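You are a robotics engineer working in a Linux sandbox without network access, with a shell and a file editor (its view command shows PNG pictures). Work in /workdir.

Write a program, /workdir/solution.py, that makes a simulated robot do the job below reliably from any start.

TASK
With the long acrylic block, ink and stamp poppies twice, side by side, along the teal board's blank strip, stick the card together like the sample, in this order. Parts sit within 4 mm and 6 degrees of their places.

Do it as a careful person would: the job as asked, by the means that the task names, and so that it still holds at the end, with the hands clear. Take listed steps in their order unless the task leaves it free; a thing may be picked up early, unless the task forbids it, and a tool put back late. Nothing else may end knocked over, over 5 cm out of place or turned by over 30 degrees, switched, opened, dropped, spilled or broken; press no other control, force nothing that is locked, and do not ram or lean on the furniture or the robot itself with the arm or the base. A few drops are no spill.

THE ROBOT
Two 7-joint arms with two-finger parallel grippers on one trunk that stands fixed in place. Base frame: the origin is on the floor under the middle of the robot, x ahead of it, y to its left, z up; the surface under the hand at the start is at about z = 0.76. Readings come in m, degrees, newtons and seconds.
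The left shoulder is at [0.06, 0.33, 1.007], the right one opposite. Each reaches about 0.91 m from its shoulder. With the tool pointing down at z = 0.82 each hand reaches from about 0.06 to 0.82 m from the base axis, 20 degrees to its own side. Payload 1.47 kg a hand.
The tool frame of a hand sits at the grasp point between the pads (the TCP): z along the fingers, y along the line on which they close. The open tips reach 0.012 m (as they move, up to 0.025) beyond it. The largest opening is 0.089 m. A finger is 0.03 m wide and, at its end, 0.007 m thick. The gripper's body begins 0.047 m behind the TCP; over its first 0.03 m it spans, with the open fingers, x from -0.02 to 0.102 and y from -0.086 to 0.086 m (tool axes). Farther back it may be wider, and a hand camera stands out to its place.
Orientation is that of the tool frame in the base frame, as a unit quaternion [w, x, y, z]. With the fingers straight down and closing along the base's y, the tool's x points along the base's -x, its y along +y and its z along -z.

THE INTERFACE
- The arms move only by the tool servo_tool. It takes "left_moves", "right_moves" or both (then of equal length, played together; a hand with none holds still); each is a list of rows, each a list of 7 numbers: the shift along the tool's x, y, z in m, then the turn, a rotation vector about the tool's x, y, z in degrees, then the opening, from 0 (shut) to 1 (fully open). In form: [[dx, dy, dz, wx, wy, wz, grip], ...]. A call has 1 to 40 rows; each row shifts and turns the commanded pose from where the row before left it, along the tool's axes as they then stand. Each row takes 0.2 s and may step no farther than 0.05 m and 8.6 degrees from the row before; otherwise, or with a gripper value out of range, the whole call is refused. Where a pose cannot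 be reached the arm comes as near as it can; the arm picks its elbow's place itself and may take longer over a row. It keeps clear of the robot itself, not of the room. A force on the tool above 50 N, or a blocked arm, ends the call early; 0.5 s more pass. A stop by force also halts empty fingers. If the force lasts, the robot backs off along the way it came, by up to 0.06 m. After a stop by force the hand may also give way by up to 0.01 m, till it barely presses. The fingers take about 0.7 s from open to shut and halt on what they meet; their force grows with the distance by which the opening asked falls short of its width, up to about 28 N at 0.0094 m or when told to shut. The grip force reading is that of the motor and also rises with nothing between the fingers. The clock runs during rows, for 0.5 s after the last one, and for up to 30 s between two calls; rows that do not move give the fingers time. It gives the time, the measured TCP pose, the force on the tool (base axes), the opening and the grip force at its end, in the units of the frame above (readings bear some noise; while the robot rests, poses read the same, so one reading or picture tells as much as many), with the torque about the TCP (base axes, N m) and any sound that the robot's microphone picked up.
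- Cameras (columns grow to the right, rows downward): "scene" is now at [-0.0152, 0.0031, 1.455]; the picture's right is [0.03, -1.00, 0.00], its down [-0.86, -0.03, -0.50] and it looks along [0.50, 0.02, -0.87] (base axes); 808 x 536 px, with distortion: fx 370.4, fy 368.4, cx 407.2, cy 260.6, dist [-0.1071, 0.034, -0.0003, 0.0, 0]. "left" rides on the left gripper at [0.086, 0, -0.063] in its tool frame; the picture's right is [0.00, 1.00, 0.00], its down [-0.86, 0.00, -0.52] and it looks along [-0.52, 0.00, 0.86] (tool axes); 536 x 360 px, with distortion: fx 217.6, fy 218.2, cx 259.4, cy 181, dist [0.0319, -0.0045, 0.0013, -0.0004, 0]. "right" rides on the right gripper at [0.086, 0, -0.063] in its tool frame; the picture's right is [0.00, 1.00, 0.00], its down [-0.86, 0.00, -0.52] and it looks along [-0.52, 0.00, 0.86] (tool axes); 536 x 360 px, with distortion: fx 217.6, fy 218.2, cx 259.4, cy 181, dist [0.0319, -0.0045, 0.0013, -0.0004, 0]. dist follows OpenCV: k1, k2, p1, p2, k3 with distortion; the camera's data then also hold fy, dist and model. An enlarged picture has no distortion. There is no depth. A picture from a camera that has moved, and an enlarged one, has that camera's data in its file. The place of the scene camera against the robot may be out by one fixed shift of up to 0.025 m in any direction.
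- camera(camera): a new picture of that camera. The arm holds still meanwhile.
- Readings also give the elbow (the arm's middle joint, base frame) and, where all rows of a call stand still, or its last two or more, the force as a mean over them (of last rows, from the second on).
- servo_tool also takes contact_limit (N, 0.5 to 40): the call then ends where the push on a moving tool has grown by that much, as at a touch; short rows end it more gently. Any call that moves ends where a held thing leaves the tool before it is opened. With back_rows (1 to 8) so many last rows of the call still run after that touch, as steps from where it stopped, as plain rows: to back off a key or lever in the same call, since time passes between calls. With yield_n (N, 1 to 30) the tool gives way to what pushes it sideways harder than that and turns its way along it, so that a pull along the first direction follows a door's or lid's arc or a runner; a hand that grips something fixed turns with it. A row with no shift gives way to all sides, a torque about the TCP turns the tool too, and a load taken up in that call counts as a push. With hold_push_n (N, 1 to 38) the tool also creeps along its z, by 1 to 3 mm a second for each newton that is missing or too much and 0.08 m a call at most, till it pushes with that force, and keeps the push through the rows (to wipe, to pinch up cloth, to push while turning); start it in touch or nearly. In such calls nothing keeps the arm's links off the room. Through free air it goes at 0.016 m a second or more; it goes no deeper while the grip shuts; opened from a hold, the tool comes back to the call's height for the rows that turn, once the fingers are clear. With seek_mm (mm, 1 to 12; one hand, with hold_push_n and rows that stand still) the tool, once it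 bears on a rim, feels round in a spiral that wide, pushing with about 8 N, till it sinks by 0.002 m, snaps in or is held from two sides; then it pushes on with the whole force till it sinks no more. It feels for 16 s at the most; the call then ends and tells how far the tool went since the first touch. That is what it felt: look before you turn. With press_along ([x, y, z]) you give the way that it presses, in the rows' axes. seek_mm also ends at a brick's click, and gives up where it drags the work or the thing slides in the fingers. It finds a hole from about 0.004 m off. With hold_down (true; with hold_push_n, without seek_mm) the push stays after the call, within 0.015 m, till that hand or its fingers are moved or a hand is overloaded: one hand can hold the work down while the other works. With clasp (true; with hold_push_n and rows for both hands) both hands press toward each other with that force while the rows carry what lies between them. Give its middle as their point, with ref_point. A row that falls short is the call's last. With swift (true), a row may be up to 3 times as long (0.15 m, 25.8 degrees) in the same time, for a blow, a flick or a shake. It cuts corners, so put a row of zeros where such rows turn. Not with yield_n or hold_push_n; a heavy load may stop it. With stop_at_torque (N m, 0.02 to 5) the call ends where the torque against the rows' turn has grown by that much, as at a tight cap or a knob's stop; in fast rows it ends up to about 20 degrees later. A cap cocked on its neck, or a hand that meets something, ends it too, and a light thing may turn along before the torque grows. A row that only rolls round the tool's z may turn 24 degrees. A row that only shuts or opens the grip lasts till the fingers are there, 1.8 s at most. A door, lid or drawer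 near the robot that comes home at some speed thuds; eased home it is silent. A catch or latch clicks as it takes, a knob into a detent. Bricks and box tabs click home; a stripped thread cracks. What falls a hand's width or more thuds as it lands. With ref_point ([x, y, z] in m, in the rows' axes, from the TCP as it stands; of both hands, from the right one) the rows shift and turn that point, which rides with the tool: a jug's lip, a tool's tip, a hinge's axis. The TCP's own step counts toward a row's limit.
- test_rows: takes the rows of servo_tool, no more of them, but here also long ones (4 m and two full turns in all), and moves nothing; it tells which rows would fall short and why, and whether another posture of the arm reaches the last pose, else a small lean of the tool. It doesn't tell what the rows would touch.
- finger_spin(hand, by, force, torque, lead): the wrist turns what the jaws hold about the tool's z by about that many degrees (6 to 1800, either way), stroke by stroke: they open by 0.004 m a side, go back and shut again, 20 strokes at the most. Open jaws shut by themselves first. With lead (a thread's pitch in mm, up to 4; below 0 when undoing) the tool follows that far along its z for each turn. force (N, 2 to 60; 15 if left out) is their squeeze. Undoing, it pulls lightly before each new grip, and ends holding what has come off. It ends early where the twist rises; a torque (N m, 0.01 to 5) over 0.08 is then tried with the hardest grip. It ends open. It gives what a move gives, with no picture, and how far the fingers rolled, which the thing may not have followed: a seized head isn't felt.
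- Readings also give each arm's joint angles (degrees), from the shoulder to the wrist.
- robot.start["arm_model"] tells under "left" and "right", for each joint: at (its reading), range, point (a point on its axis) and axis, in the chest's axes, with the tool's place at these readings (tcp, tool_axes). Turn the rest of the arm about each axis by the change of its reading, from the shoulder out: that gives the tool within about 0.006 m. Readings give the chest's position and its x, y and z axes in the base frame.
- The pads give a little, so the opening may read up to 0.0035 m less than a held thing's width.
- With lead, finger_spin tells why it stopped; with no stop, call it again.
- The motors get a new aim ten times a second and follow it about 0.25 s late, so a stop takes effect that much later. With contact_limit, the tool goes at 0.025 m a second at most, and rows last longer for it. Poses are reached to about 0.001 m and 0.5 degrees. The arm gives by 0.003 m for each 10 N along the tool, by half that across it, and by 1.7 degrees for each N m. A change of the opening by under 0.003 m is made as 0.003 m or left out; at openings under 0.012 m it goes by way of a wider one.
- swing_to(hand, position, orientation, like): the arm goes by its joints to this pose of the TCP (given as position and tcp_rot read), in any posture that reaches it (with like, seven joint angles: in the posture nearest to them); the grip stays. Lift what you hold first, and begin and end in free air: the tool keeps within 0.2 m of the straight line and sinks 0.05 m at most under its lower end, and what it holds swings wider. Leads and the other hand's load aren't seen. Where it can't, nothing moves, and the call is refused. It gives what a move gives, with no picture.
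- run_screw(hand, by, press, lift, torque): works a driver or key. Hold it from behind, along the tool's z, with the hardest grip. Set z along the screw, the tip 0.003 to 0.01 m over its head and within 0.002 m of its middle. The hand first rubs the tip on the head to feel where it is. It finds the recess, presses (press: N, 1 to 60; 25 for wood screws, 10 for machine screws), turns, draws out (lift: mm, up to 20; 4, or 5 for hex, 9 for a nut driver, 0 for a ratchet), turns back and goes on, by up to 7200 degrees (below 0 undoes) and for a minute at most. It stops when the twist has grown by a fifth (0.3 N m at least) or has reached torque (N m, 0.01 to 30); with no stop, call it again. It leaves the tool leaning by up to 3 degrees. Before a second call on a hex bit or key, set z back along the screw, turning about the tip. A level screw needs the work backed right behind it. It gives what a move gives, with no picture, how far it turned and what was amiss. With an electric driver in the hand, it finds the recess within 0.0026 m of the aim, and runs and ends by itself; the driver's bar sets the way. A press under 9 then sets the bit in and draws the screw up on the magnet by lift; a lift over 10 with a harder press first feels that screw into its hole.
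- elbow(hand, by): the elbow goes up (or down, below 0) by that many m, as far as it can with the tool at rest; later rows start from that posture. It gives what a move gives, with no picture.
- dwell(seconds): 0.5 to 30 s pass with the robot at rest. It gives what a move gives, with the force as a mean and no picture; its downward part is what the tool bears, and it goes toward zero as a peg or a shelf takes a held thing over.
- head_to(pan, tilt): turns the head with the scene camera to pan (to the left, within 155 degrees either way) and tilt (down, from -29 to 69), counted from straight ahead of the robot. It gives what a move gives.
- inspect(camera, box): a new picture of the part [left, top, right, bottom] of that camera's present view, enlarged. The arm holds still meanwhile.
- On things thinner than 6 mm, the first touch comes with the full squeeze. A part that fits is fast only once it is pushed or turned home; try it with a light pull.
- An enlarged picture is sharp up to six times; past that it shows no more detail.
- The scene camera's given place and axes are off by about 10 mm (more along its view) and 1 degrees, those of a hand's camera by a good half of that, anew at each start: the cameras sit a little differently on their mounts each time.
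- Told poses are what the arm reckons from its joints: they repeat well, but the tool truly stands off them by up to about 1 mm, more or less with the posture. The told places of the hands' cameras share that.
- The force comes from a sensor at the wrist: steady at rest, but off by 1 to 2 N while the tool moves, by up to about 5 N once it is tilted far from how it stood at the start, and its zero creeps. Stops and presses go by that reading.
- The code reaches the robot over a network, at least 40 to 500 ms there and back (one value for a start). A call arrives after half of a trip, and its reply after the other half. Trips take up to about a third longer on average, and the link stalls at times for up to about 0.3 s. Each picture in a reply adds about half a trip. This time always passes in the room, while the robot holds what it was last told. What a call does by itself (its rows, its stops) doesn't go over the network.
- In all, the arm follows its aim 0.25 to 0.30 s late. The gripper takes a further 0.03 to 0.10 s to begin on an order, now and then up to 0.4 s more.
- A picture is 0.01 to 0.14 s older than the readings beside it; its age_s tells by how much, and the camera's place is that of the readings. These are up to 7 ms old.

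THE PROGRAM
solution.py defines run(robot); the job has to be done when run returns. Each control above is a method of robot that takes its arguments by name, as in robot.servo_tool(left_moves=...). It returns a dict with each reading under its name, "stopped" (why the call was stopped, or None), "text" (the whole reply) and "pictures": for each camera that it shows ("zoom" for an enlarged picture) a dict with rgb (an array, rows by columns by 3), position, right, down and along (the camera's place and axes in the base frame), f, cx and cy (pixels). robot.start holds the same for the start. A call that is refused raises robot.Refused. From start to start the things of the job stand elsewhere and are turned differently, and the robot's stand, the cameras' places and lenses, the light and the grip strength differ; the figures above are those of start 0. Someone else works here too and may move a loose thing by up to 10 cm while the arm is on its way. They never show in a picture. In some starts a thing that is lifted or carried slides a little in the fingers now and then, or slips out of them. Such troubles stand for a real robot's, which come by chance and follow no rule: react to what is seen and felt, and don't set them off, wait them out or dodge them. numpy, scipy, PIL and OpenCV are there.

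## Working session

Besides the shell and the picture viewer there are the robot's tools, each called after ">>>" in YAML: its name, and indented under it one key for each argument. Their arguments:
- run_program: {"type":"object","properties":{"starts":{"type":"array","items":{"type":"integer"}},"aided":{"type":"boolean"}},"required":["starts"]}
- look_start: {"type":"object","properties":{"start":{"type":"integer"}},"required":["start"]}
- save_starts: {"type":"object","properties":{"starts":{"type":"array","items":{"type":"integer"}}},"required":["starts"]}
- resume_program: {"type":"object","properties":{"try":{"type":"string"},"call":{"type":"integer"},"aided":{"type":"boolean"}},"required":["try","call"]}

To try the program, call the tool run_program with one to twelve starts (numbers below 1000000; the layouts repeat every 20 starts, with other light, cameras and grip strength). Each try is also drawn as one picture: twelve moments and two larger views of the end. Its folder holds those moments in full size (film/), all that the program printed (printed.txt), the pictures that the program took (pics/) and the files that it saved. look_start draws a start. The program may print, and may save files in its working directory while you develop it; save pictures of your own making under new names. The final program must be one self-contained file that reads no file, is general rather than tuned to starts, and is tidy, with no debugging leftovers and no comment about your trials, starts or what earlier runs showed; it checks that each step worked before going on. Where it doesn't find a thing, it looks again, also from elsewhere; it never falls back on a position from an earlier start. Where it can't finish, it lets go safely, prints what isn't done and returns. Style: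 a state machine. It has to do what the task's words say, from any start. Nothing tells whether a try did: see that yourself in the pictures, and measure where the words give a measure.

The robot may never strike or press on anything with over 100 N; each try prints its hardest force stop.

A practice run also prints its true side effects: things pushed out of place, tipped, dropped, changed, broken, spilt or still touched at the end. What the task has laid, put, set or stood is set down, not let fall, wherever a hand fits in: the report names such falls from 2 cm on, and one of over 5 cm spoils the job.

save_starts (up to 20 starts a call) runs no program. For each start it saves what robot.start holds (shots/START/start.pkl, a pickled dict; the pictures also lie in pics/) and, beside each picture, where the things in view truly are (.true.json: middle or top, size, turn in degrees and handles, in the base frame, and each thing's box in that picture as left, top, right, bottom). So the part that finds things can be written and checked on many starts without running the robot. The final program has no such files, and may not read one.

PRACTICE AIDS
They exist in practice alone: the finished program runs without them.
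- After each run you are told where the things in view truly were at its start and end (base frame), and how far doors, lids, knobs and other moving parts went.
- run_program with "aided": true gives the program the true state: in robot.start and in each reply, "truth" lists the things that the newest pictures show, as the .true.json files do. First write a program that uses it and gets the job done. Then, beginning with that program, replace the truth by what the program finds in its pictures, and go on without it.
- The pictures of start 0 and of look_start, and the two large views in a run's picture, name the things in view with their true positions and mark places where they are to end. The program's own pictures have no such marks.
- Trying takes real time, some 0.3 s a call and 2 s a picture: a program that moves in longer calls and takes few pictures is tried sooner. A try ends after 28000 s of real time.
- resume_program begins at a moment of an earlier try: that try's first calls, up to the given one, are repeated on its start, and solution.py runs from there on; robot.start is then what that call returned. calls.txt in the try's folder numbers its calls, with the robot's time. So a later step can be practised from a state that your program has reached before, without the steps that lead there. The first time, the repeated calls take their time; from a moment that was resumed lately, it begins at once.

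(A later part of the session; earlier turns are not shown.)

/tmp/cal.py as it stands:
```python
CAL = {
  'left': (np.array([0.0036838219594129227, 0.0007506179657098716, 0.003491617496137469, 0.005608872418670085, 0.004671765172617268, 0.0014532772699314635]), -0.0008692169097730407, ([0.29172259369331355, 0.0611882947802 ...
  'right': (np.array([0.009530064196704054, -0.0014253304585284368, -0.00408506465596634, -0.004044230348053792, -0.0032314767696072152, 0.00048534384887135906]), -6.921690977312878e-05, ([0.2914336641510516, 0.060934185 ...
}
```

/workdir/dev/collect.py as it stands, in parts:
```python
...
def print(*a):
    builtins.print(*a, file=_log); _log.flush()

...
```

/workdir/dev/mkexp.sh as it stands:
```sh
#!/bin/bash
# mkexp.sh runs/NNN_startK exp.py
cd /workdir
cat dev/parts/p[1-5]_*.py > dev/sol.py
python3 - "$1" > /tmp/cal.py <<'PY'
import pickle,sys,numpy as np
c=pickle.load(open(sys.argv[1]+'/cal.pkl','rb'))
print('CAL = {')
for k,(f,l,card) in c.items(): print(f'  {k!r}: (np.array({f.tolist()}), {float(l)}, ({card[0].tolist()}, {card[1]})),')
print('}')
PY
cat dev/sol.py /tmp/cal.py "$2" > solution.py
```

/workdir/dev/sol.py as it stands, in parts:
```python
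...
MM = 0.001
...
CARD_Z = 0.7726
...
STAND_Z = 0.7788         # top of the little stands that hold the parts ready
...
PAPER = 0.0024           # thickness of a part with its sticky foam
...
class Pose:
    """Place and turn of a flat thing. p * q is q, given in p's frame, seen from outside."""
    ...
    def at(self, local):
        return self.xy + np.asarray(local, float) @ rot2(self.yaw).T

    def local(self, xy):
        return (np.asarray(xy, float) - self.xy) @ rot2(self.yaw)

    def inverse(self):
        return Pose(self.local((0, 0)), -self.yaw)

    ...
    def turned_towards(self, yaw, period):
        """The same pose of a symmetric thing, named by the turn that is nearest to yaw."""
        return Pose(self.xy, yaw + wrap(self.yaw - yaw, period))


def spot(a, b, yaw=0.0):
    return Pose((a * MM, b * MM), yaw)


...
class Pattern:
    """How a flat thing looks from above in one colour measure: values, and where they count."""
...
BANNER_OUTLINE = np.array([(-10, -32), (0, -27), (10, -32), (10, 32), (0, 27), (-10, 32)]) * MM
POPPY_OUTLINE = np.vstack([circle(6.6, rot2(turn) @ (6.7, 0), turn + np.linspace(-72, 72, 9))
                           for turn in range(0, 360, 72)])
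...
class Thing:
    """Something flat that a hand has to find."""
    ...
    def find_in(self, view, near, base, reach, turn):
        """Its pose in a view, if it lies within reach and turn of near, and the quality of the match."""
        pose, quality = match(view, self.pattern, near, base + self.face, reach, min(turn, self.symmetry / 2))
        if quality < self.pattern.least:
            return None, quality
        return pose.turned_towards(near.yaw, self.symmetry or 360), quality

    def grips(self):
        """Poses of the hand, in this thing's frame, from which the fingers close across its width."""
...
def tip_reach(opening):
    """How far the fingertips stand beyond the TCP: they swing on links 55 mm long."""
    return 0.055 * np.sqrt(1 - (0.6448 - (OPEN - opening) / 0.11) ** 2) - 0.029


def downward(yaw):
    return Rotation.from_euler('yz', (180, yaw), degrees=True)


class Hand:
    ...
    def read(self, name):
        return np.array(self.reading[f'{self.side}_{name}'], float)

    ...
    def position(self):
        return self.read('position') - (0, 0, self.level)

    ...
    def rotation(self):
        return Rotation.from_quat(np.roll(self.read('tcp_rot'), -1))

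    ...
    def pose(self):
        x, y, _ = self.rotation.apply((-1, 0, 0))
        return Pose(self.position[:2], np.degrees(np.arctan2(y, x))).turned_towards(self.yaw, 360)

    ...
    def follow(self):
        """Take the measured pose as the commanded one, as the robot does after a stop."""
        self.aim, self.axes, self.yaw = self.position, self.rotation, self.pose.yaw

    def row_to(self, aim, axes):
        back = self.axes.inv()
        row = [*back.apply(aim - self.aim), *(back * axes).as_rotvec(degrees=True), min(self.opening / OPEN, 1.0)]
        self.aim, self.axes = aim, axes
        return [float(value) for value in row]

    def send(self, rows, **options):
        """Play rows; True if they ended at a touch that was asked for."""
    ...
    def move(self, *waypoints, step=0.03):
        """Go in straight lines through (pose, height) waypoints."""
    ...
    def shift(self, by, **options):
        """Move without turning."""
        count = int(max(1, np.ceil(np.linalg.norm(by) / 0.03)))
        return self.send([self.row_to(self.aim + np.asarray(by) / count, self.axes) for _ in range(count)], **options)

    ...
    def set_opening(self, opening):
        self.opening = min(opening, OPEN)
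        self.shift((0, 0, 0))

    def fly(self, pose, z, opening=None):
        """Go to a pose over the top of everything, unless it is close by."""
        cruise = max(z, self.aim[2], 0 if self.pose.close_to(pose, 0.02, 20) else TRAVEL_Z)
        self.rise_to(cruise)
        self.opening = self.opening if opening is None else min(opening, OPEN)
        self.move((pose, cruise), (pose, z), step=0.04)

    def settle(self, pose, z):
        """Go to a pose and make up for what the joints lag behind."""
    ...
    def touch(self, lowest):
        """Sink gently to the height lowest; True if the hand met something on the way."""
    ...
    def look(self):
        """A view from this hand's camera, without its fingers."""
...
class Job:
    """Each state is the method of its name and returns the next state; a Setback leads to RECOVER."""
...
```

```bash
cd /workdir; cat > dev/exp4.py <<'EOF'

def tr(r, w):
    return [(*(round(v*1000) for v in t['centre']), t.get('yaw'), t.get('tilt')) for t in r.get('truth', []) if w in t['name']]
def run(robot):
    job = Job(robot); h = job.left
    h.fix, h.level, card = CAL['left']; h.card = Pose(*card)
    h.yaw = 100; h.follow()
    out = open('exp.txt', 'w')
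    def log(*a): print(*a, file=out, flush=True)
    t = Thing('p', h, Pattern(red, POPPY_OUTLINE, 3*MM), POPPY_OUTLINE, 72, h.card * spot(48, 198), STAND_Z)
    grip = t.grips()[0]
    st = lambda: f't {h.reading["clock"]} gap {h.read("finger_gap")*1000:.1f} gf {h.read("grasp_force")} tip-base {(h.position[2]-tip_reach(h.read("finger_gap"))-t.base)*1000:.1f} F {np.round(h.read("force")-h.tare,1).tolist()}'
    h.fly(t.pose * grip, 0.83, 0.0373)
    p, q = t.find_in(h.look(), t.pose, t.base, 0.03, 36); t.pose = p
    h.settle(t.pose * grip, t.base + 0.026 - 0.004)
    h.set_opening(0.0213); log('close', st())
    try:
        h.shift((0, 0, 0.012)); log('up', st())
        z = h.aim[2]
        for b in (198, -21, 198, -21):
            h.move((h.card * spot(18, b, 90), z)); log('at', b, st(), tr(h.reading, 'red paper'))
    except Setback as e: log('   setback', str(e)[:60], st(), h.card.inverse() * h.pose, h.card.local(h.pose.xy), tr(h.reading, 'red paper'))
EOF
dev/mkexp.sh runs/029_start12 dev/exp4.py
```

```text
(no output)
```

>>> resume_program:
  try: "029_start12"
  call: 421
  aided: true

```text
start 12: the program ran to its end; ended at 639 s after 10 calls; force stops 0; side effects: pc red is still touched; picture: runs/034_start12/film.png
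truly, at the start (base frame, m): long acrylic block middle [0.533, -0.257, 0.772], turned 44.0 degrees; blank strip middle [0.287, -0.112, 0.78], turned -90.0 degrees; red dotted border middle [0.365, -0.112, 0.78], turned -90.0 degrees; red dotted border middle [0.407, -0.112, 0.78], turned -90.0 degrees; green banner middle [0.403, 0.22, 0.78], turned -90.0 degrees; red paper poppy middle [0.343, 0.258, 0.78], turned -90.0 degrees; orange paper poppy middle [0.343, 0.186, 0.78], turned -90.0 degrees; black poppy centre middle [0.279, 0.258, 0.781], turned -90.0 degrees; black poppy centre middle [0.279, 0.186, 0.781], turned -90.0 degrees; sample card easel middle [0.404, 0.06, 0.831], turned -90.0 degrees; teal layout board middle [0.335, 0.06, 0.769], turned -90.0 degrees; cream card base middle [0.295, 0.06, 0.772], turned -90.0 degrees; black ink pad middle [0.332, -0.272, 0.769], turned -8.0 degrees; dragonfly cling stamp middle [0.645, 0.255, 0.767], turned -79.0 degrees; grid paper middle [0.634, 0.104, 0.763], its own corners [[0.495, 0.321, 0.763], [0.494, -0.111, 0.763], [0.773, -0.112, 0.763], [0.774, 0.32, 0.763]], 100% lying open; poppy field cling stamp middle [0.533, -0.257, 0.762], turned -136.0 degrees
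truly, at the end (base frame, m): long acrylic block middle [0.533, -0.257, 0.772], turned 44.0 degrees; blank strip middle [0.309, 0.06, 0.774], turned -90.0 degrees; red dotted border middle [0.273, 0.059, 0.774], turned -90.0 degrees; red dotted border middle [0.344, 0.06, 0.774], turned -90.0 degrees; green banner middle [0.403, 0.22, 0.78], turned -90.0 degrees; red paper poppy middle [0.313, 0.038, 0.793], turned -87.0 degrees; orange paper poppy middle [0.254, 0.008, 0.774], turned -90.0 degrees; black poppy centre middle [0.279, 0.258, 0.781], turned -90.0 degrees; black poppy centre middle [0.279, 0.186, 0.781], turned -90.0 degrees; cream card base middle [0.295, 0.06, 0.772], turned -90.0 degrees; teal layout board middle [0.335, 0.06, 0.769], turned -90.0 degrees; sample card easel middle [0.404, 0.06, 0.831], turned -90.0 degrees; stamp cleaner spray trigger middle [0.498, -0.62, 0.94], turned to -0.0 degrees (shut 0.0, open 20.0); black ink pad middle [0.331, -0.271, 0.769], turned -7.0 degrees; stamp cleaner spray middle [0.525, -0.635, 0.872], turned -30.0 degrees; grid paper middle [0.634, 0.104, 0.763], its own corners [[0.495, 0.321, 0.763], [0.494, -0.111, 0.763], [0.773, -0.112, 0.763], [0.774, 0.32, 0.763]], 100% lying open
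truly, parts that move: plate of the stamping platform turns from 0 (shut) to 108 (open) degrees: -0.2 at the start, -0.2 to -0.2 on the way, -0.2 at the end; stamp cleaner spray trigger turns from 0 (shut) to 20 (open) degrees: -0 at the start, -0 to -0 on the way, -0 at the end
```

```bash
cd /workdir; cat runs/034_start12/exp.txt | cut -c1-250
```

```text
close t 628.5 gap 25.2 gf 18.1 tip-base -2.7 F [0.1, 0.3, 0.1]
up t 629.7 gap 25.2 gf 18.1 tip-base 8.5 F [0.2, 0.2, 0.4]
at 198 t 631.1 gap 25.2 gf 18.5 tip-base 8.8 F [0.4, 0.3, 0.1] [(314, 257, 792, -90.0, 0)]
at -21 t 633.6 gap 25.2 gf 18.1 tip-base 9.3 F [0.5, 0.2, 0.7] [(314, 38, 793, -87.0, 1)]
at 198 t 636.3 gap 25.2 gf 18.2 tip-base 8.8 F [0.1, -0.1, 0.4] [(313, 257, 792, -87.0, 1)]
at -21 t 638.9 gap 25.2 gf 18.1 tip-base 8.9 F [0.0, 0.5, 0.5] [(314, 38, 792, -87.0, 1)]
```

```bash
cd /workdir; cat > dev/exp5.py <<'EOF'

def tr(r, w):
    return [(*(round(v*1000) for v in t['centre']), t.get('yaw'), t.get('tilt')) for t in r.get('truth', []) if w in t['name']]
def goto(h, pos, axes):
    for _ in range(2):
        p0, r0 = h.aim, h.axes
        rv = (r0.inv() * axes).as_rotvec()
        n = int(max(1, np.ceil(np.linalg.norm(pos - p0) / 0.03), np.ceil(np.degrees(np.linalg.norm(rv)) / 6)))
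        h.send([h.row_to(p0 + (pos - p0) * k / n, r0 * Rotation.from_rotvec(rv * k / n)) for k in range(1, n + 1)])
        lag, twist = h.position - h.aim, (h.rotation * h.axes.inv()).as_rotvec()
        h.aim, h.axes = h.aim + 0.7 * lag, Rotation.from_rotvec(0.7 * twist) * h.axes
def run(robot):
    job = Job(robot); h = job.left
    h.fix, h.level, card = CAL['left']; h.card = Pose(*card)
    h.yaw = 100; h.follow()
    out = open('exp.txt', 'w')
    def log(*a): print(*a, file=out, flush=True)
    t = Thing('p', h, Pattern(orange, POPPY_OUTLINE, 3*MM), POPPY_OUTLINE, 72, h.card * spot(48, 126), STAND_Z)
    grip = t.grips()[0]
    st = lambda: f'gap {h.read("finger_gap")*1000:.1f} gf {h.read("grasp_force")} z-base {(h.position[2]-t.base)*1000:.1f} F {np.round(h.read("force")-h.tare,1).tolist()}'
    def see():
        h.fly(t.pose * grip, 0.83, 0.0373)
        p, q = t.find_in(h.look(), t.pose, t.base, 0.03, 36); t.pose = p.turned_towards(0, 72)
    see(); h.settle(t.pose * grip, t.base + 0.026 - 0.002); h.set_opening(0.0213); h.shift((0,0,0.010))
    h.move((h.card * spot(13, 126, 90), h.aim[2]), (h.card * spot(13, 40, 90), h.aim[2])); h.touch(0.79); h.set_opening(0.0373)
    t.pose, t.base = h.card * spot(13, 40), CARD_Z + PAPER
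    h.shift((0, 0, 0.02)); h.set_opening(0.025)
    for lean in (0, 10, 20, 30, 40, 50, 60, 68):
        ax = downward(90) * Rotation.from_euler('y', lean, degrees=True)
        corner = np.array([-0.008, 0, 0.026])
        pos = np.r_[h.card.at((0.013, -0.04)), t.base + 0.007] - ax.apply(corner)
        try:
            goto(h, pos, ax); r = h.touch(h.aim[2] - 0.018)
            zz = h.rotation.apply((0,0,1)); a = np.arccos(-zz[2])
            log('lean', lean, '%.1f' % np.degrees(a), r, st(), 'halfw %.1f' % (((h.position[2]-t.base) - 0.026*np.cos(a)) / max(np.sin(a), .01) * 1000), h.read('joint angles').tolist())
            h.shift((0, 0, 0.008))
        except Setback as e: log(lean, e); break
    h.shift((0,0,0.01)); goto(h, np.r_[h.aim[:2], 0.83], downward(90))
    for lean, hw in ((30, 7), (45, 7), (60, 9), (45, 7), (20, 7)):
        see(); p = t.pose * grip
        ax = downward(p.yaw) * Rotation.from_euler('y', lean, degrees=True)
        corner = np.array([-hw * MM, 0, 0.026])
        try:
            goto(h, np.r_[p.xy, t.base + 0.02] - ax.apply(corner), ax)
            goto(h, np.r_[p.xy, t.base + 0.006] - ax.apply(corner), ax)
            h.touch(h.aim[2] - 0.012); log('pinch', lean, st()); h.shift((0, 0, 0.0005)); z = h.aim[2]
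            h.set_opening(0.0213); log('   close', st())
            h.shift((0, 0, 0.006)); robot.camera(camera='left'); log('   up', st(), tr(h.reading, 'orange paper'))
            h.shift((0, 0, z + 0.0005 - h.aim[2]))
        except Setback as e: log('   setback', str(e)[:40], st())
        h.opening = 0.0373
        try: h.shift((0,0,0))
        except Setback as e: log('   setback2', e)
        h.shift((0,0,0.02)); goto(h, np.r_[h.aim[:2], 0.83], downward(p.yaw)); h.yaw = p.yaw
EOF
dev/mkexp.sh runs/029_start0 dev/exp5.py
```

```text
(no output)
```

>>> resume_program:
  try: "029_start0"
  call: 387
  aided: true

```text
start 0: the program ran to its end; ended at 639 s after 130 calls; force stops 0; side effects: none; picture: runs/035_start0/film.png
truly, at the start (base frame, m): long acrylic block middle [0.509, -0.301, 0.772], turned 161.0 degrees; blank strip middle [0.287, -0.112, 0.78], turned -90.0 degrees; red dotted border middle [0.365, -0.112, 0.78], turned -90.0 degrees; red dotted border middle [0.407, -0.112, 0.78], turned -90.0 degrees; green banner middle [0.403, 0.22, 0.78], turned -90.0 degrees; red paper poppy middle [0.343, 0.258, 0.78], turned -90.0 degrees; orange paper poppy middle [0.343, 0.186, 0.78], turned -90.0 degrees; black poppy centre middle [0.279, 0.258, 0.781], turned -90.0 degrees; black poppy centre middle [0.279, 0.186, 0.781], turned -90.0 degrees; black ink pad middle [0.371, -0.318, 0.769], turned 0.0 degrees; poppy field cling stamp middle [0.509, -0.301, 0.762], turned -19.0 degrees; sample card easel middle [0.404, 0.06, 0.831], turned -90.0 degrees; teal layout board middle [0.335, 0.06, 0.769], turned -90.0 degrees; cream card base middle [0.295, 0.06, 0.772], turned -90.0 degrees; dragonfly cling stamp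 middle [0.646, 0.248, 0.767], turned -79.0 degrees; grid paper middle [0.636, 0.098, 0.763], its own corners [[0.497, 0.314, 0.763], [0.496, -0.118, 0.763], [0.775, -0.119, 0.763], [0.776, 0.313, 0.763]], 100% lying open
truly, at the end (base frame, m): long acrylic block middle [0.509, -0.302, 0.772], turned 160.0 degrees; blank strip middle [0.307, 0.06, 0.774], turned -90.0 degrees; red dotted border middle [0.272, 0.06, 0.774], turned -90.0 degrees; red dotted border middle [0.343, 0.059, 0.774], turned -90.0 degrees; red paper poppy middle [0.342, 0.258, 0.78], turned -90.0 degrees; orange paper poppy middle [0.304, 0.102, 0.776], turned -90.0 degrees; black poppy centre middle [0.278, 0.258, 0.781], turned -90.0 degrees; black poppy centre middle [0.278, 0.186, 0.781], turned -90.0 degrees; cream card base middle [0.293, 0.06, 0.772], turned -90.0 degrees; teal layout board middle [0.333, 0.06, 0.769], turned -90.0 degrees; sample card easel middle [0.402, 0.06, 0.831], turned -90.0 degrees; stamp cleaner spray trigger middle [0.498, -0.62, 0.94], turned to -0.0 degrees (shut 0.0, open 20.0); stamp cleaner spray middle [0.525, -0.635, 0.872], turned -30.0 degrees; grid paper middle [0.636, 0.098, 0.763], its own corners [[0.497, 0.314, 0.763], [0.496, -0.118, 0.763], [0.775, -0.119, 0.763], [0.776, 0.313, 0.763]], 100% lying open; white card strip middle [0.652, 0.095, 0.765], its own corners [[0.625, 0.166, 0.766], [0.622, 0.026, 0.765], [0.679, 0.025, 0.765], [0.682, 0.164, 0.766]], 100% lying open; folded white card base middle [0.654, 0.122, 0.764], its own corners [[0.603, 0.192, 0.765], [0.603, 0.052, 0.765], [0.603, 0.052, 0.764], [0.603, 0.192, 0.764]], 52% lying open
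truly, parts that move: stamp cleaner spray trigger turns from 0 (shut) to 20 (open) degrees: -0 at the start, -0 to -0 on the way, -0 at the end
```

```bash
cd /workdir; cat runs/035_start0/exp.txt | cut -c1-250
```

```text
lean 0 0.3 True gap 24.8 gf 0.1 z-base 25.8 F [-0.6, 0.4, 1.1] halfw -23.1 [36.4, 4.7, 15.6, 143.2, -2.0, 32.3, -36.7]
lean 10 9.6 True gap 24.8 gf 0.1 z-base 28.1 F [0.2, 0.1, 0.9] halfw 14.6 [34.9, 0.8, 16.0, 150.1, 15.4, 22.3, -52.8]
lean 20 20.0 True gap 24.8 gf 0.1 z-base 29.6 F [-0.1, 0.0, 0.4] halfw 15.0 [36.8, -1.1, 14.9, 153.7, 48.1, 16.8, -83.2]
lean 30 30.1 True gap 24.8 gf 0.1 z-base 30.1 F [0.1, 0.0, 0.8] halfw 15.1 [37.5, -1.7, 11.9, 154.0, 79.1, 19.9, -115.1]
lean 40 39.8 True gap 24.8 gf 0.0 z-base 29.8 F [0.0, 0.7, 1.2] halfw 15.3 [35.0, -1.6, 8.5, 155.3, 96.9, 28.0, -136.7]
lean 50 50.0 True gap 24.8 gf 0.3 z-base 28.2 F [0.1, 0.4, 0.7] halfw 15.0 [30.8, 0.4, 4.4, 157.3, 104.7, 40.3, -151.3]
lean 60 60.1 True gap 24.8 gf 0.1 z-base 26.3 F [0.4, 0.2, 0.9] halfw 15.3 [26.5, 5.3, 0.5, 158.6, 107.3, 53.9, -162.2]
lean 68 68.1 True gap 24.8 gf 0.0 z-base 24.0 F [0.1, 0.3, 0.7] halfw 15.4 [22.7, 11.7, -2.1, 158.2, 106.4, 65.3, -169.4]
pinch 30 gap 36.8 gf 0.0 z-base 29.4 F [-0.3, 0.7, 1.3]
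   close gap 21.2 gf 0.3 z-base 30.1 F [-0.1, -0.7, 1.6]
   up gap 20.8 gf 0.2 z-base 35.1 F [-0.3, -0.1, -0.1] [(304, 102, 776, -90.0, 0)]
pinch 45 gap 36.8 gf 0.1 z-base 28.4 F [0.1, 0.5, 0.5]
   close gap 21.2 gf 1.0 z-base 29.0 F [-0.2, -0.2, 0.5]
   up gap 20.8 gf 0.1 z-base 34.6 F [-0.2, -0.1, -0.5] [(304, 102, 776, -90.0, 0)]
pinch 60 gap 37.2 gf 0.0 z-base 26.0 F [-0.2, 0.5, 1.0]
   close gap 22.4 gf 1.8 z-base 26.3 F [-0.2, 0.2, 0.7]
   up gap 22.4 gf 1.9 z-base 31.9 F [0.0, 0.1, -0.1] [(304, 102, 782, -90.0, 3)]
pinch 45 gap 37.2 gf 0.3 z-base 28.7 F [0.3, 0.5, 1.0]
   close gap 21.2 gf 0.9 z-base 29.2 F [0.2, -0.1, 1.8]
   up gap 21.2 gf 0.2 z-base 34.6 F [-0.2, 0.1, 0.1] [(304, 102, 776, -90.0, 0)]
pinch 20 gap 37.2 gf 0.1 z-base 28.9 F [0.1, 0.6, 1.2]
   close gap 22.0 gf 1.6 z-base 29.6 F [0.3, 0.4, 1.2]
   up gap 20.8 gf 0.0 z-base 35.1 F [0.1, 0.3, -0.3] [(304, 102, 776, -90.0, 0)]
```

```bash
cd /workdir; python3 - <<'EOF'
s=open('dev/exp5.py').read()
i=s.index("    for lean in (0, 10"); j=s.index("    h.shift((0,0,0.01)); goto")
s=s[:i]+s[j:]
s=s.replace("for lean, hw in ((30, 7), (45, 7), (60, 9), (45, 7), (20, 7)):","for lean, close, up in ((0, 24.5, 0.8), (0, 24.5, 0.3), (0, 24, 0.5), (10, 21.3, .6), (20, 21.3, .6), (30, 21.3, .6), (45, 21.3, .5), (60, 21.3, .3), (10, 24, .6), (20, 24, .6), (30, 24, .6), (45, 24, .5), (60, 24, .3)):\n        hw = 0 if lean == 0 else 15 - 2.4/np.tan(np.radians(lean))/2*(lean<45)")
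s=s.replace("log('pinch', lean, st()); h.shift((0, 0, 0.0005))","log('pinch', lean, close, st()); h.shift((0, 0, up*MM))").replace("h.set_opening(0.0213); log('   close'","h.set_opening(close*MM); log('   close'")
open('dev/exp5.py','w').write(s)
EOF
dev/mkexp.sh runs/029_start0 dev/exp5.py
```

```text
(no output)
```

>>> resume_program:
  try: "029_start0"
  call: 387
  aided: true

```text
start 0: the program ran to its end; ended at 730 s after 213 calls; force stops 0; side effects: none; picture: runs/036_start0/film.png
truly, at the start (base frame, m): long acrylic block middle [0.509, -0.301, 0.772], turned 161.0 degrees; blank strip middle [0.287, -0.112, 0.78], turned -90.0 degrees; red dotted border middle [0.365, -0.112, 0.78], turned -90.0 degrees; red dotted border middle [0.407, -0.112, 0.78], turned -90.0 degrees; green banner middle [0.403, 0.22, 0.78], turned -90.0 degrees; red paper poppy middle [0.343, 0.258, 0.78], turned -90.0 degrees; orange paper poppy middle [0.343, 0.186, 0.78], turned -90.0 degrees; black poppy centre middle [0.279, 0.258, 0.781], turned -90.0 degrees; black poppy centre middle [0.279, 0.186, 0.781], turned -90.0 degrees; black ink pad middle [0.371, -0.318, 0.769], turned 0.0 degrees; poppy field cling stamp middle [0.509, -0.301, 0.762], turned -19.0 degrees; sample card easel middle [0.404, 0.06, 0.831], turned -90.0 degrees; teal layout board middle [0.335, 0.06, 0.769], turned -90.0 degrees; cream card base middle [0.295, 0.06, 0.772], turned -90.0 degrees; dragonfly cling stamp middle [0.646, 0.248, 0.767], turned -79.0 degrees; grid paper middle [0.636, 0.098, 0.763], its own corners [[0.497, 0.314, 0.763], [0.496, -0.118, 0.763], [0.775, -0.119, 0.763], [0.776, 0.313, 0.763]], 100% lying open
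truly, at the end (base frame, m): long acrylic block middle [0.509, -0.302, 0.772], turned 160.0 degrees; blank strip middle [0.307, 0.06, 0.774], turned -90.0 degrees; red dotted border middle [0.272, 0.06, 0.774], turned -90.0 degrees; red dotted border middle [0.343, 0.059, 0.774], turned -90.0 degrees; red paper poppy middle [0.342, 0.258, 0.78], turned -90.0 degrees; orange paper poppy middle [0.305, 0.095, 0.776], turned -90.0 degrees; black poppy centre middle [0.278, 0.258, 0.781], turned -90.0 degrees; black poppy centre middle [0.278, 0.186, 0.781], turned -90.0 degrees; cream card base middle [0.293, 0.06, 0.772], turned -90.0 degrees; teal layout board middle [0.333, 0.06, 0.769], turned -90.0 degrees; sample card easel middle [0.402, 0.06, 0.831], turned -90.0 degrees; stamp cleaner spray trigger middle [0.498, -0.62, 0.94], turned to -0.0 degrees (shut 0.0, open 20.0); stamp cleaner spray middle [0.525, -0.635, 0.872], turned -30.0 degrees; grid paper middle [0.636, 0.098, 0.763], its own corners [[0.497, 0.314, 0.763], [0.496, -0.118, 0.763], [0.775, -0.119, 0.763], [0.776, 0.313, 0.763]], 100% lying open; white card strip middle [0.652, 0.095, 0.765], its own corners [[0.625, 0.166, 0.766], [0.622, 0.026, 0.765], [0.679, 0.025, 0.765], [0.682, 0.164, 0.766]], 100% lying open; folded white card base middle [0.654, 0.122, 0.764], its own corners [[0.603, 0.192, 0.765], [0.603, 0.052, 0.765], [0.603, 0.052, 0.764], [0.603, 0.192, 0.764]], 52% lying open
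truly, parts that move: stamp cleaner spray trigger turns from 0 (shut) to 20 (open) degrees: -0 at the start, -0 to -0 on the way, -0 at the end
```

```bash
cd /workdir; cat runs/036_start0/exp.txt | cut -c1-250
```

```text
pinch 0 24.5 gap 36.8 gf 0.1 z-base 25.3 F [-0.4, -0.1, 1.0]
   close gap 25.2 gf 0.4 z-base 26.1 F [0.0, -0.2, -0.2]
   up gap 25.2 gf 0.2 z-base 32.2 F [0.0, -0.1, 0.0] [(305, 103, 782, -89.0, 0)]
pinch 0 24.5 gap 37.2 gf 0.0 z-base 25.2 F [0.0, 0.0, 1.4]
   close gap 25.2 gf 2.2 z-base 26.1 F [-1.2, -0.1, 2.4]
   up gap 25.2 gf 2.4 z-base 31.0 F [0.0, 0.0, -0.2] [(305, 103, 781, -89.0, 0)]
pinch 0 24 gap 36.8 gf 0.1 z-base 25.2 F [-0.4, 0.3, 1.0]
   setback stopped in row 1 (left hand): the held t gap 24.1 gf 0.3 z-base 27.6 F [0.4, 0.1, 1.3]
pinch 10 21.3 gap 37.2 gf 0.0 z-base 27.4 F [-0.5, 0.5, 1.2]
   setback stopped in row 1 (left hand): the held t gap 21.6 gf 0.1 z-base 29.9 F [-0.2, 0.0, 0.0]
pinch 20 21.3 gap 37.6 gf 1.0 z-base 28.8 F [-0.1, 0.5, 1.3]
   setback stopped in row 1 (left hand): the held t gap 21.2 gf 0.2 z-base 31.8 F [-0.1, 0.1, 1.0]
pinch 30 21.3 gap 37.2 gf 0.0 z-base 29.1 F [0.1, 0.9, 1.3]
   close gap 17.2 gf 1.3 z-base 31.8 F [-1.9, 3.4, 8.3]
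   setback stopped in row 1 (left hand): the held t gap 20.8 gf 0.1 z-base 36.0 F [0.2, 0.3, -0.2]
pinch 45 21.3 gap 36.8 gf 0.2 z-base 28.6 F [0.0, 0.3, 0.5]
   close gap 25.2 gf 17.6 z-base 29.2 F [0.0, -0.1, 0.2]
   up gap 25.2 gf 18.3 z-base 34.8 F [-0.3, 0.3, -0.2] [(305, 103, 782, -88.0, 0)]
pinch 60 21.3 gap 36.8 gf 0.3 z-base 25.9 F [-0.1, 0.4, 0.8]
   close gap 23.1 gf 15.6 z-base 26.5 F [-0.1, 1.4, 1.1]
   setback stopped in row 1 (left hand): the held t gap 21.6 gf 0.0 z-base 31.7 F [-0.3, 0.1, 0.0]
pinch 10 24 gap 37.6 gf 0.2 z-base 27.5 F [-0.3, 0.3, 1.2]
   close gap 24.4 gf 0.0 z-base 28.4 F [0.0, -0.2, 0.0]
   up gap 24.4 gf 0.1 z-base 33.6 F [0.2, 0.0, -0.1] [(305, 95, 776, -90.0, 0)]
pinch 20 24 gap 37.6 gf 0.1 z-base 28.9 F [0.0, 0.6, 1.1]
   close gap 24.1 gf 0.4 z-base 29.8 F [0.0, 0.2, 0.7]
   up gap 23.7 gf 0.1 z-base 34.6 F [-0.1, -0.2, 0.2] [(305, 95, 776, -90.0, 0)]
pinch 30 24 gap 37.6 gf 0.0 z-base 29.4 F [-0.6, 0.7, 1.3]
   close gap 24.4 gf 1.7 z-base 29.9 F [-0.6, -0.6, 0.8]
   up gap 23.7 gf 0.0 z-base 35.9 F [-0.6, 0.0, 0.1] [(305, 95, 776, -90.0, 0)]
pinch 45 24 gap 37.6 gf 0.1 z-base 28.5 F [0.4, -0.1, 0.6]
   close gap 24.8 gf 2.3 z-base 29.2 F [-0.4, -0.3, 2.2]
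   up gap 24.8 gf 2.1 z-base 34.5 F [0.1, 0.1, -0.2] [(305, 95, 782, -90.0, 3)]
pinch 60 24 gap 37.2 gf 0.0 z-base 26.0 F [-0.3, 0.3, 0.5]
   close gap 24.4 gf 0.2 z-base 26.1 F [0.0, -0.3, 1.1]
   up gap 24.4 gf 0.1 z-base 31.7 F [-0.1, -0.1, -0.2] [(305, 95, 776, -90.0, 0)]
```

```bash
cd /workdir; cat > dev/exp6.py <<'EOF'

def tr(r, w):
    return [(*(round(v*1000) for v in t['centre']), t.get('yaw'), t.get('tilt')) for t in r.get('truth', []) if w in t['name']]
def run(robot):
    job = Job(robot); h = job.left
    h.fix, h.level, card = CAL['left']; h.card = Pose(*card)
    h.yaw = 100; h.follow()
    out = open('exp.txt', 'w')
    def log(*a): print(*a, file=out, flush=True)
    for name, t, grip, w, b in (('orange paper', Thing('p', h, Pattern(orange, POPPY_OUTLINE, 3*MM), POPPY_OUTLINE, 72, h.card * spot(48, 126), STAND_Z), spot(0.6, 0, 108), 24.0, -40),
                             ('banner', Thing('p', h, Pattern(green, BANNER_OUTLINE, 3*MM), BANNER_OUTLINE, 180, h.card * spot(108, 160), STAND_Z), spot(0, 0, 90), 20.0, 25)):
        st = lambda: f'gap {h.read("finger_gap")*1000:.1f} gf {h.read("grasp_force")} tip {(h.position[2]-tip_reach(h.read("finger_gap"))-t.base)*1000:.1f} Fz {np.round(h.read("force")-h.tare,1)[2]}'
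        def see():
            h.fly(t.pose * grip, 0.83, (w + 10) * MM)
            p, q = t.find_in(h.look(), t.pose, t.base, 0.03, 36); t.pose = p.turned_towards(0, t.symmetry)
        see(); h.settle(t.pose * grip, t.base + 0.026 - 0.003); h.set_opening((w-4)*MM); log(name, st()); h.shift((0,0,0.012))
        h.move((h.card * spot(13, 140, grip.yaw), h.aim[2]), (h.card * spot(13, b, grip.yaw), h.aim[2])); h.touch(0.79); h.set_opening((w+6)*MM)
        t.pose, t.base = h.card * spot(13, b), CARD_Z + PAPER
        for under, up in ((0.3, .5), (0.5, .5), (0.7, .5), (0.9, .5), (1.2, .5), (2, .5), (4, .5), (4, 0), (4, .5), (0.5, .5), (0.6, .5), (0.7, .5)):
            see(); h.settle(t.pose * grip, t.base + 0.032); h.touch(t.base + 0.02); h.shift((0, 0, up * MM)); z = h.aim[2]; s = f'{under} {up}: '
            try:
                h.set_opening((w - under) * MM); s += st()
                h.shift((0, 0, 0.008)); h.shift((0, 0.02, 0)); h.shift((0, -0.02, 0)); robot.camera(camera='left'); s += ' | up ' + st() + str(tr(h.reading, name))
                h.shift((0, 0, z + 0.0005 - h.aim[2]))
            except Setback as e: s += ' | setback ' + st()
            log(s)
            h.opening = (w + 10) * MM
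            try: h.shift((0,0,0))
            except Setback as e: log('   setback2', e)
EOF
dev/mkexp.sh runs/029_start0 dev/exp6.py
```

```text
(no output)
```

>>> resume_program:
  try: "029_start0"
  call: 387
  aided: true

```text
start 0: the program ran to its end; ended at 868 s after 363 calls; force stops 0; side effects: none; picture: runs/037_start0/film.png
truly, at the start (base frame, m): long acrylic block middle [0.509, -0.301, 0.772], turned 161.0 degrees; blank strip middle [0.287, -0.112, 0.78], turned -90.0 degrees; red dotted border middle [0.365, -0.112, 0.78], turned -90.0 degrees; red dotted border middle [0.407, -0.112, 0.78], turned -90.0 degrees; green banner middle [0.403, 0.22, 0.78], turned -90.0 degrees; red paper poppy middle [0.343, 0.258, 0.78], turned -90.0 degrees; orange paper poppy middle [0.343, 0.186, 0.78], turned -90.0 degrees; black poppy centre middle [0.279, 0.258, 0.781], turned -90.0 degrees; black poppy centre middle [0.279, 0.186, 0.781], turned -90.0 degrees; black ink pad middle [0.371, -0.318, 0.769], turned 0.0 degrees; poppy field cling stamp middle [0.509, -0.301, 0.762], turned -19.0 degrees; sample card easel middle [0.404, 0.06, 0.831], turned -90.0 degrees; teal layout board middle [0.335, 0.06, 0.769], turned -90.0 degrees; cream card base middle [0.295, 0.06, 0.772], turned -90.0 degrees; dragonfly cling stamp middle [0.646, 0.248, 0.767], turned -79.0 degrees; grid paper middle [0.636, 0.098, 0.763], its own corners [[0.497, 0.314, 0.763], [0.496, -0.118, 0.763], [0.775, -0.119, 0.763], [0.776, 0.313, 0.763]], 100% lying open
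truly, at the end (base frame, m): long acrylic block middle [0.509, -0.302, 0.772], turned 160.0 degrees; blank strip middle [0.329, 0.061, 0.775], turned -92.0 degrees; red dotted border middle [0.293, 0.062, 0.774], turned -92.0 degrees; red dotted border middle [0.364, 0.059, 0.776], turned -92.0 degrees; green banner middle [0.323, 0.087, 0.777], turned -92.0 degrees; red paper poppy middle [0.342, 0.258, 0.78], turned -90.0 degrees; orange paper poppy middle [0.322, 0.04, 0.777], turned -91.0 degrees; black poppy centre middle [0.278, 0.258, 0.781], turned -90.0 degrees; black poppy centre middle [0.278, 0.186, 0.781], turned -90.0 degrees; cream card base middle [0.314, 0.061, 0.773], turned -92.0 degrees; teal layout board middle [0.333, 0.06, 0.769], turned -90.0 degrees; sample card easel middle [0.408, 0.059, 0.831], turned -91.0 degrees; stamp cleaner spray trigger middle [0.498, -0.62, 0.94], turned to -0.0 degrees (shut 0.0, open 20.0); grid paper middle [0.636, 0.098, 0.763], its own corners [[0.497, 0.314, 0.763], [0.496, -0.118, 0.763], [0.775, -0.119, 0.763], [0.776, 0.313, 0.763]], 100% lying open; stamp cleaner spray middle [0.525, -0.635, 0.872], turned -30.0 degrees; white card strip middle [0.652, 0.095, 0.765], its own corners [[0.625, 0.166, 0.766], [0.622, 0.026, 0.765], [0.679, 0.025, 0.765], [0.682, 0.164, 0.766]], 100% lying open
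truly, parts that move: stamp cleaner spray trigger turns from 0 (shut) to 20 (open) degrees: -0 at the start, -0 to -0 on the way, -0 at the end
```

```bash
cd /workdir; cat runs/037_start0/exp.txt | cut -c1-250
```

```text
orange paper gap 24.1 gf 18.9 tip -3.1 Fz -0.2
0.3 0.5: gap 24.1 gf 0.1 tip 0.2 Fz 0.5 | up gap 24.1 gf 0.1 tip 8.1 Fz 0.1[(305, 20, 776, -88.0, 0)]
0.5 0.5:  | setback gap 24.1 gf 1.4 tip -0.0 Fz 1.1
0.7 0.5: gap 24.1 gf 1.9 tip 0.3 Fz 1.2 | up gap 22.7 gf 0.0 tip 7.9 Fz 0.0[(305, 21, 776, -89.0, 0)]
0.9 0.5: gap 24.1 gf 2.1 tip 0.2 Fz 1.4 | up gap 24.1 gf 2.9 tip 7.9 Fz -0.2[(304, 21, 784, -89.0, 0)]
1.2 0.5: gap 24.1 gf 3.2 tip 0.3 Fz 1.5 | up gap 24.1 gf 2.5 tip 7.8 Fz -0.2[(304, 20, 784, -89.0, 0)]
2 0.5:  | setback gap 22.4 gf 0.1 tip 2.3 Fz 1.4
4 0.5: gap 24.1 gf 17.1 tip 0.3 Fz 0.1 | setback gap 20.0 gf 0.2 tip 8.0 Fz -0.5
4 0: gap 24.1 gf 17.6 tip 0.1 Fz 2.9 | up gap 24.1 gf 17.0 tip 7.6 Fz -0.1[(301, 40, 783, -90.0, 0)]
4 0.5: gap 24.1 gf 17.6 tip 0.4 Fz 0.5 | setback gap 20.4 gf 0.0 tip 8.1 Fz 0.2
0.5 0.5: gap 24.4 gf 0.1 tip -0.1 Fz 1.2 | up gap 24.4 gf 0.0 tip 8.2 Fz -0.1[(301, 40, 776, -90.0, 0)]
0.6 0.5: gap 24.1 gf 0.2 tip -0.1 Fz 1.0 | up gap 24.1 gf 0.0 tip 7.8 Fz -0.1[(301, 40, 776, -90.0, 0)]
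0.7 0.5: gap 24.1 gf 0.2 tip 0.2 Fz 0.1 | up gap 24.1 gf 0.1 tip 7.8 Fz -0.2[(301, 40, 776, -90.0, 0)]
banner gap 20.0 gf 18.0 tip -2.7 Fz 2.2
0.3 0.5: gap 20.0 gf 0.2 tip -0.0 Fz 0.9 | up gap 20.0 gf 0.0 tip 8.3 Fz 0.1[(303, 86, 776, -90.0, 0)]
0.5 0.5: gap 20.0 gf 0.3 tip -0.1 Fz 0.7 | up gap 20.0 gf 0.2 tip 8.8 Fz -0.1[(303, 86, 776, -91.0, 0)]
0.7 0.5: gap 20.0 gf 1.4 tip 0.2 Fz 0.3 | up gap 20.0 gf 1.4 tip 8.1 Fz -0.1[(302, 86, 784, -91.0, 0)]
0.9 0.5: gap 18.9 gf 0.0 tip 3.1 Fz 2.9 | up gap 19.2 gf 0.1 tip 10.3 Fz 0.2[(307, 86, 777, -91.0, 1)]
1.2 0.5: gap 19.2 gf 0.2 tip 2.2 Fz 2.4 | up gap 19.2 gf 0.1 tip 9.4 Fz 0.0[(312, 86, 777, -91.0, 1)]
2 0.5: gap 17.9 gf 0.5 tip 2.6 Fz 4.1 | up gap 17.9 gf 0.0 tip 9.5 Fz 0.3[(305, 86, 777, -91.0, 1)]
4 0.5: gap 16.0 gf 0.5 tip 3.1 Fz 4.8 | up gap 16.0 gf 0.1 tip 9.2 Fz -0.3[(311, 86, 777, -91.0, 1)]
4 0: gap 15.6 gf 0.0 tip 3.2 Fz 5.3 | up gap 15.6 gf 0.1 tip 8.8 Fz 0.1[(317, 86, 777, -91.0, 1)]
4 0.5: gap 15.6 gf 0.1 tip 3.2 Fz 4.6 | up gap 15.6 gf 0.0 tip 9.8 Fz 0.0[(319, 87, 777, -92.0, 1)]
0.5 0.5: gap 19.6 gf 0.1 tip 1.6 Fz 0.5 | up gap 19.6 gf 0.1 tip 9.1 Fz 0.2[(325, 86, 777, -91.0, 1)]
0.6 0.5: gap 19.6 gf 0.0 tip 2.3 Fz 2.4 | up gap 19.6 gf 0.0 tip 9.4 Fz 0.0[(325, 87, 777, -92.0, 1)]
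0.7 0.5: gap 18.9 gf 0.1 tip 2.6 Fz 3.8 | up gap 18.9 gf 0.0 tip 9.1 Fz 0.0[(319, 86, 777, -91.0, 1)]
```

```bash
cd /workdir; for f in runs/02[019]_start*/log.txt; do echo "== $f"; grep -E "^PICK|held " $f | awk '/^PICK/{printf "\n %s %s:", $2,$3; last=""} /held/{ split($2,a,/[(,)]/); s=sprintf("%.0f,%.0f,%.0f,h%.0f",a[2],a[3],a[4],$4); if(s!=last) printf " %s", s; last=s}' | cut -c1-200 | head -12; echo; done
```

```text
== runs/020_start0/log.txt

 acrylic block: -0,1,90,h26 -1,-1,90,h26 -1,-0,90,h29 -1,-1,90,h29 -1,1,90,h29
 strip call: 0,-2,90,h22 0,0,0,h0
 strip call:
 strip call:
 strip call:
 strip call:
 strip call:
 strip call:
 strip call:
 strip call:

== runs/021_start0/log.txt

 acrylic block: -1,0,90,h26 -1,-1,90,h26 -2,-1,90,h26 -2,-1,91,h26 -1,-0,90,h30 -2,-1,90,h30 -2,-0,91,h30 0,1,91,h32 1,0,90,h32
 strip call: 1,-1,90,h22
 lower border: -15,-1,90,h26 -15,-2,90,h26 -15,-1,90,h26
 upper border: -15,-2,90,h26 -15,-1,90,h26 -14,-1,90,h26
 orange poppy: 0,-0,-232,h20 1,-0,-232,h20 0,-1,-233,h20 0,-1,-234,h20

== runs/021_start1/log.txt

 acrylic block: -0,1,90,h26 0,1,90,h26
 strip call: -0,0,90,h22 0,-0,90,h22 -1,-0,90,h22 -0,-0,90,h22
 lower border: -14,-0,90,h25
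 upper border: -15,0,90,h25
 orange poppy: 1,-0,-234,h25 0,-0,-233,h25 0,-1,-232,h25
 red poppy: -0,2,-91,h25 -0,1,-90,h25 0,1,-91,h25
 banner call: -26,1,-90,h25 -26,0,-90,h25
 orange poppy's: -0,-0,-90,h25 -2,-0,-90,h25 -1,0,-90,h25
 red poppy's: 0,0,-90,h26 2,1,-90,h26 0,0,-90,h26 1,1,-90,h26

== runs/021_start10/log.txt

 acrylic block: -1,-2,270,h26 1,1,270,h26 1,0,270,h26 1,1,270,h26 0,1,270,h26 0,0,270,h26 1,1,270,h26 -0,-2,270,h26 0,-1,270,h26
 strip call: -0,-0,90,h22 -0,-1,90,h22 0,-1,90,h22
 lower border: -15,-1,90,h26
 upper border: -16,-0,90,h25 -16,-1,90,h25
 orange poppy: -0,-1,-234,h26 -0,-2,-234,h26 -0,-1,-233,h26
 red poppy: -0,0,-89,h25 -1,-0,-89,h25 -1,0,-89,h25
 banner call: -24,-0,-90,h26 -25,-0,-90,h26
 orange poppy's: 0,0,-90,h26 -1,-0,-90,h26 -0,1,-90,h26
 red poppy's: 0,1,-90,h25 2,0,-90,h25 -0,1,-90,h25 1,-0,-90,h25 -0,0,-90,h25

== runs/029_start0/log.txt

 acrylic block: -1,0,90,h26 -1,-1,90,h26 -1,-2,90,h26 -1,-1,90,h26 -1,-2,90,h26 -2,-1,90,h26 -1,-2,90,h26 0,-0,91,h26 -0,0,90,h26
 strip call: -0,-2,90,h22 0,-2,90,h22
 lower border: -14,-2,90,h25 -14,-1,90,h25
 upper border: -14,-1,90,h25 -14,-2,90,h25
 orange poppy: 0,-1,-234,h26 0,-1,-235,h26 0,-1,-233,h26
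 red poppy: 0,1,-90,h25 -0,0,-89,h25 1,1,-89,h25
 banner call: -27,1,-90,h26 -26,0,-90,h26 -26,1,-90,h26
 orange poppy's: 0,1,-90,h25 -2,1,-90,h25 -2,3,-90,h25 -1,2,-90,h25
 red poppy's: -0,1,-90,h26 -1,0,-90,h26 -0,1,-90,h26 -1,1,-90,h26

== runs/029_start12/log.txt

 acrylic block: 0,0,270,h26 0,-0,270,h26 1,-0,270,h26
 strip call: -0,1,90,h22
 lower border: -15,0,90,h26 -15,1,90,h26
 upper border: -14,1,90,h25 -15,0,90,h25 -14,1,90,h25
 orange poppy: -1,1,-233,h26 -0,0,-234,h26 -0,0,-233,h26
 red poppy: -0,-1,-89,h25 0,0,0,h0
 red poppy:
 red poppy:
 red poppy:
 red poppy:
 red poppy:

== runs/029_start13/log.txt

 acrylic block: -0,1,270,h26 -0,0,270,h28 0,0,270,h28 0,-0,270,h28 -0,-0,270,h28 0,0,270,h28 1,0,270,h28 -0,-0,270,h28 1,1,270,h28
 strip call: 1,-1,90,h22 0,-1,90,h22 1,-0,90,h22
 lower border: -16,-0,90,h25 -15,0,90,h25 -15,-0,90,h25
 upper border: -16,-0,90,h25 -15,0,90,h25 -16,-0,90,h25
 orange poppy: 0,1,-233,h26 0,2,-232,h26 0,1,-233,h26
 red poppy: -0,1,-89,h26 0,1,-90,h26 -0,1,-89,h26
 banner call: -26,1,-90,h26 -26,0,-90,h26 -25,0,-90,h26
 orange poppy's: 0,-1,-90,h25 -1,-0,-90,h25 -0,1,-90,h25
 red poppy's: -0,-0,-90,h26 0,0,-90,h26 -0,0,-90,h26 0,-0,-90,h26

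== runs/029_start2/log.txt

 acrylic block: 0,0,0,h0
 acrylic block: -1,1,270,h26 1,-1,270,h26 0,-1,271,h26 1,-1,271,h26 0,-1,271,h26 1,-1,271,h26 0,-1,270,h26 -1,-1,270,h32 -0,0,270,h32
 strip call: -0,1,90,h22 0,1,90,h22
 lower border: -14,2,90,h25 -15,2,90,h25 -14,2,90,h25
 upper border: -15,1,90,h25
 orange poppy: -0,2,-251,h25 0,0,0,h0
 orange poppy:
 orange poppy:
 orange poppy:
 orange poppy:
 orange poppy:

== runs/029_start3/log.txt

 acrylic block: 1,1,271,h28 1,-1,271,h28 1,-0,271,h28 -1,-1,271,h29 0,-1,271,h29 -0,-1,271,h29 0,-1,271,h29 2,1,271,h30
 strip call: -0,-0,90,h21
 lower border: -15,0,90,h25 -15,-0,90,h25
 upper border: -15,0,90,h25 -15,0,91,h25 -15,0,90,h25
```

```bash
cd /workdir; grep -E "cal " runs/029_start12/log.txt; awk '/^PICK acrylic/{f=1} /^PUT_BACK/{f=0} f' runs/029_start12/log.txt | grep -vE "see acrylic|pic [0-9]|press" | cut -c1-150 | awk '/^INK/{s=1} /^STAMP/{s=0} !s' | head -60; grep -A8 "^FIND strip" runs/029_start12/log.txt | head -12 | cut -c1-150
```

```text
   cal left (295.7,60.0,0.1) level -0.8 fix [1.8, 0.1, -3.1, 1.8, 1.2, 0.5]
   cal right (295.6,60.3,-0.0) level -0.8 fix [3.2, 4.6, -1.7, -5.4, -1.1, -1.2]
PICK acrylic block call 62 t 105.9 cpu 6
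   settle off [-0.8, 0.2, 0.3] yaw 0.2 n 67 j7 -34.1
   touch False at [533.7, -255.5, 785.3] tip 772.2 low 786.0 F [0.4, -0.1, 0.2]
   open 0.0 gap 59.2 gf 28.3 at [534.0, -255.5, 785.6] F [0.2, 0.1, -0.3]
      true long acrylic block: (531, -257, 811, 44, 0)
   held (0.2,0.2,270.2) hang 25.6 gap 59.2 gf 27.8
STAMP acrylic block call 109 t 175.4 cpu 14
      true long acrylic block: (357, -105, 811, -90, 0)
   see strip (286.4,-111.3,-0.6) q 0.90 near (287.6,-111.7,-0.0) base 778.8 card (-9.1,-171.6,-0.5)
      true long acrylic block: (286, -77, 811, -91, 0)
   held (0.2,0.2,270.2) hang 25.6 gap 59.2 gf 27.8
      true long acrylic block: (286, -76, 799, -91, 0)
   settle off [0.3, 0.3, 0.1] yaw 0.1 n 117 j7 133.7
   held (0.2,0.2,270.2) hang 25.6 gap 59.2 gf 27.6
      true long acrylic block: (286, -76, 793, -91, 0)
   touch True at [286.3, -78.2, 807.0] tip 785.0 low 802.8 F [-0.3, -0.2, 1.0]
CHECK_PRINT acrylic block call 128 t 203.6 cpu 17
      true long acrylic block: (422, -263, 812, -90, 0)
   see strip (280.8,-107.6,-0.2) q 0.87 near (286.4,-111.3,-0.6) base 778.8 card (-14.8,-168.0,-0.2)
   match inked (280.9,-73.2,-1.2) rel (-0.0,0.9,-1.0) q 0.79
STAMP acrylic block call 164 t 252.9 cpu 23
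      true long acrylic block: (356, -104, 812, -90, 0)
   see strip (286.7,-111.3,-0.6) q 0.90 near (286.4,-111.3,-0.6) base 778.8 card (-8.9,-171.6,-0.5)
      true long acrylic block: (285, -143, 812, -91, 0)
   held (0.2,0.2,270.2) hang 25.6 gap 58.8 gf 27.5
      true long acrylic block: (285, -144, 799, -91, 0)
   settle off [0.2, 0.2, -0.4] yaw 0.2 n 173 j7 120.9
   held (0.2,0.2,270.2) hang 25.6 gap 58.8 gf 27.5
      true long acrylic block: (287, -142, 793, -91, 0)
   touch True at [286.8, -144.5, 806.8] tip 784.7 low 802.8 F [-0.5, 0.3, 0.6]
CHECK_PRINT acrylic block call 183 t 280.8 cpu 26
      true long acrylic block: (421, -263, 811, -91, 0)
   see strip (280.9,-107.6,0.1) q 0.87 near (286.7,-111.3,-0.6) base 778.8 card (-14.6,-168.0,0.1)
   match inked (281.6,-137.5,-1.0) rel (0.6,3.6,-1.0) q 0.79
FIND strip call 198 t 303.1 cpu 27
   pic 47 call 201
   see strip (287.8,-112.2,0.1) q 0.92 near (286.7,-111.3,-0.6) base 778.8 card (-7.8,-172.5,0.1)
   match inked (287.5,-76.3,-1.0) rel (-0.3,2.4,-1.0) q 0.81
   match inked (288.1,-142.1,-1.0) rel (0.3,3.6,-1.0) q 0.81
PICK strip call 201 t 308.9 cpu 28
   settle off [-0.8, -0.2, -0.5] yaw 0.1 n 206 j7 -54.3
   touch False at [287.2, -112.4, 800.7] tip 780.9 low 800.5 F [0.4, 0.4, 0.1]
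   open 53.0 gap 57.3 gf 10.4 at [287.1, -112.5, 800.9] F [0.4, 0.5, 0.2]
--
FIND strip call 221 t 336.4 cpu 29
   pic 51 call 223
```

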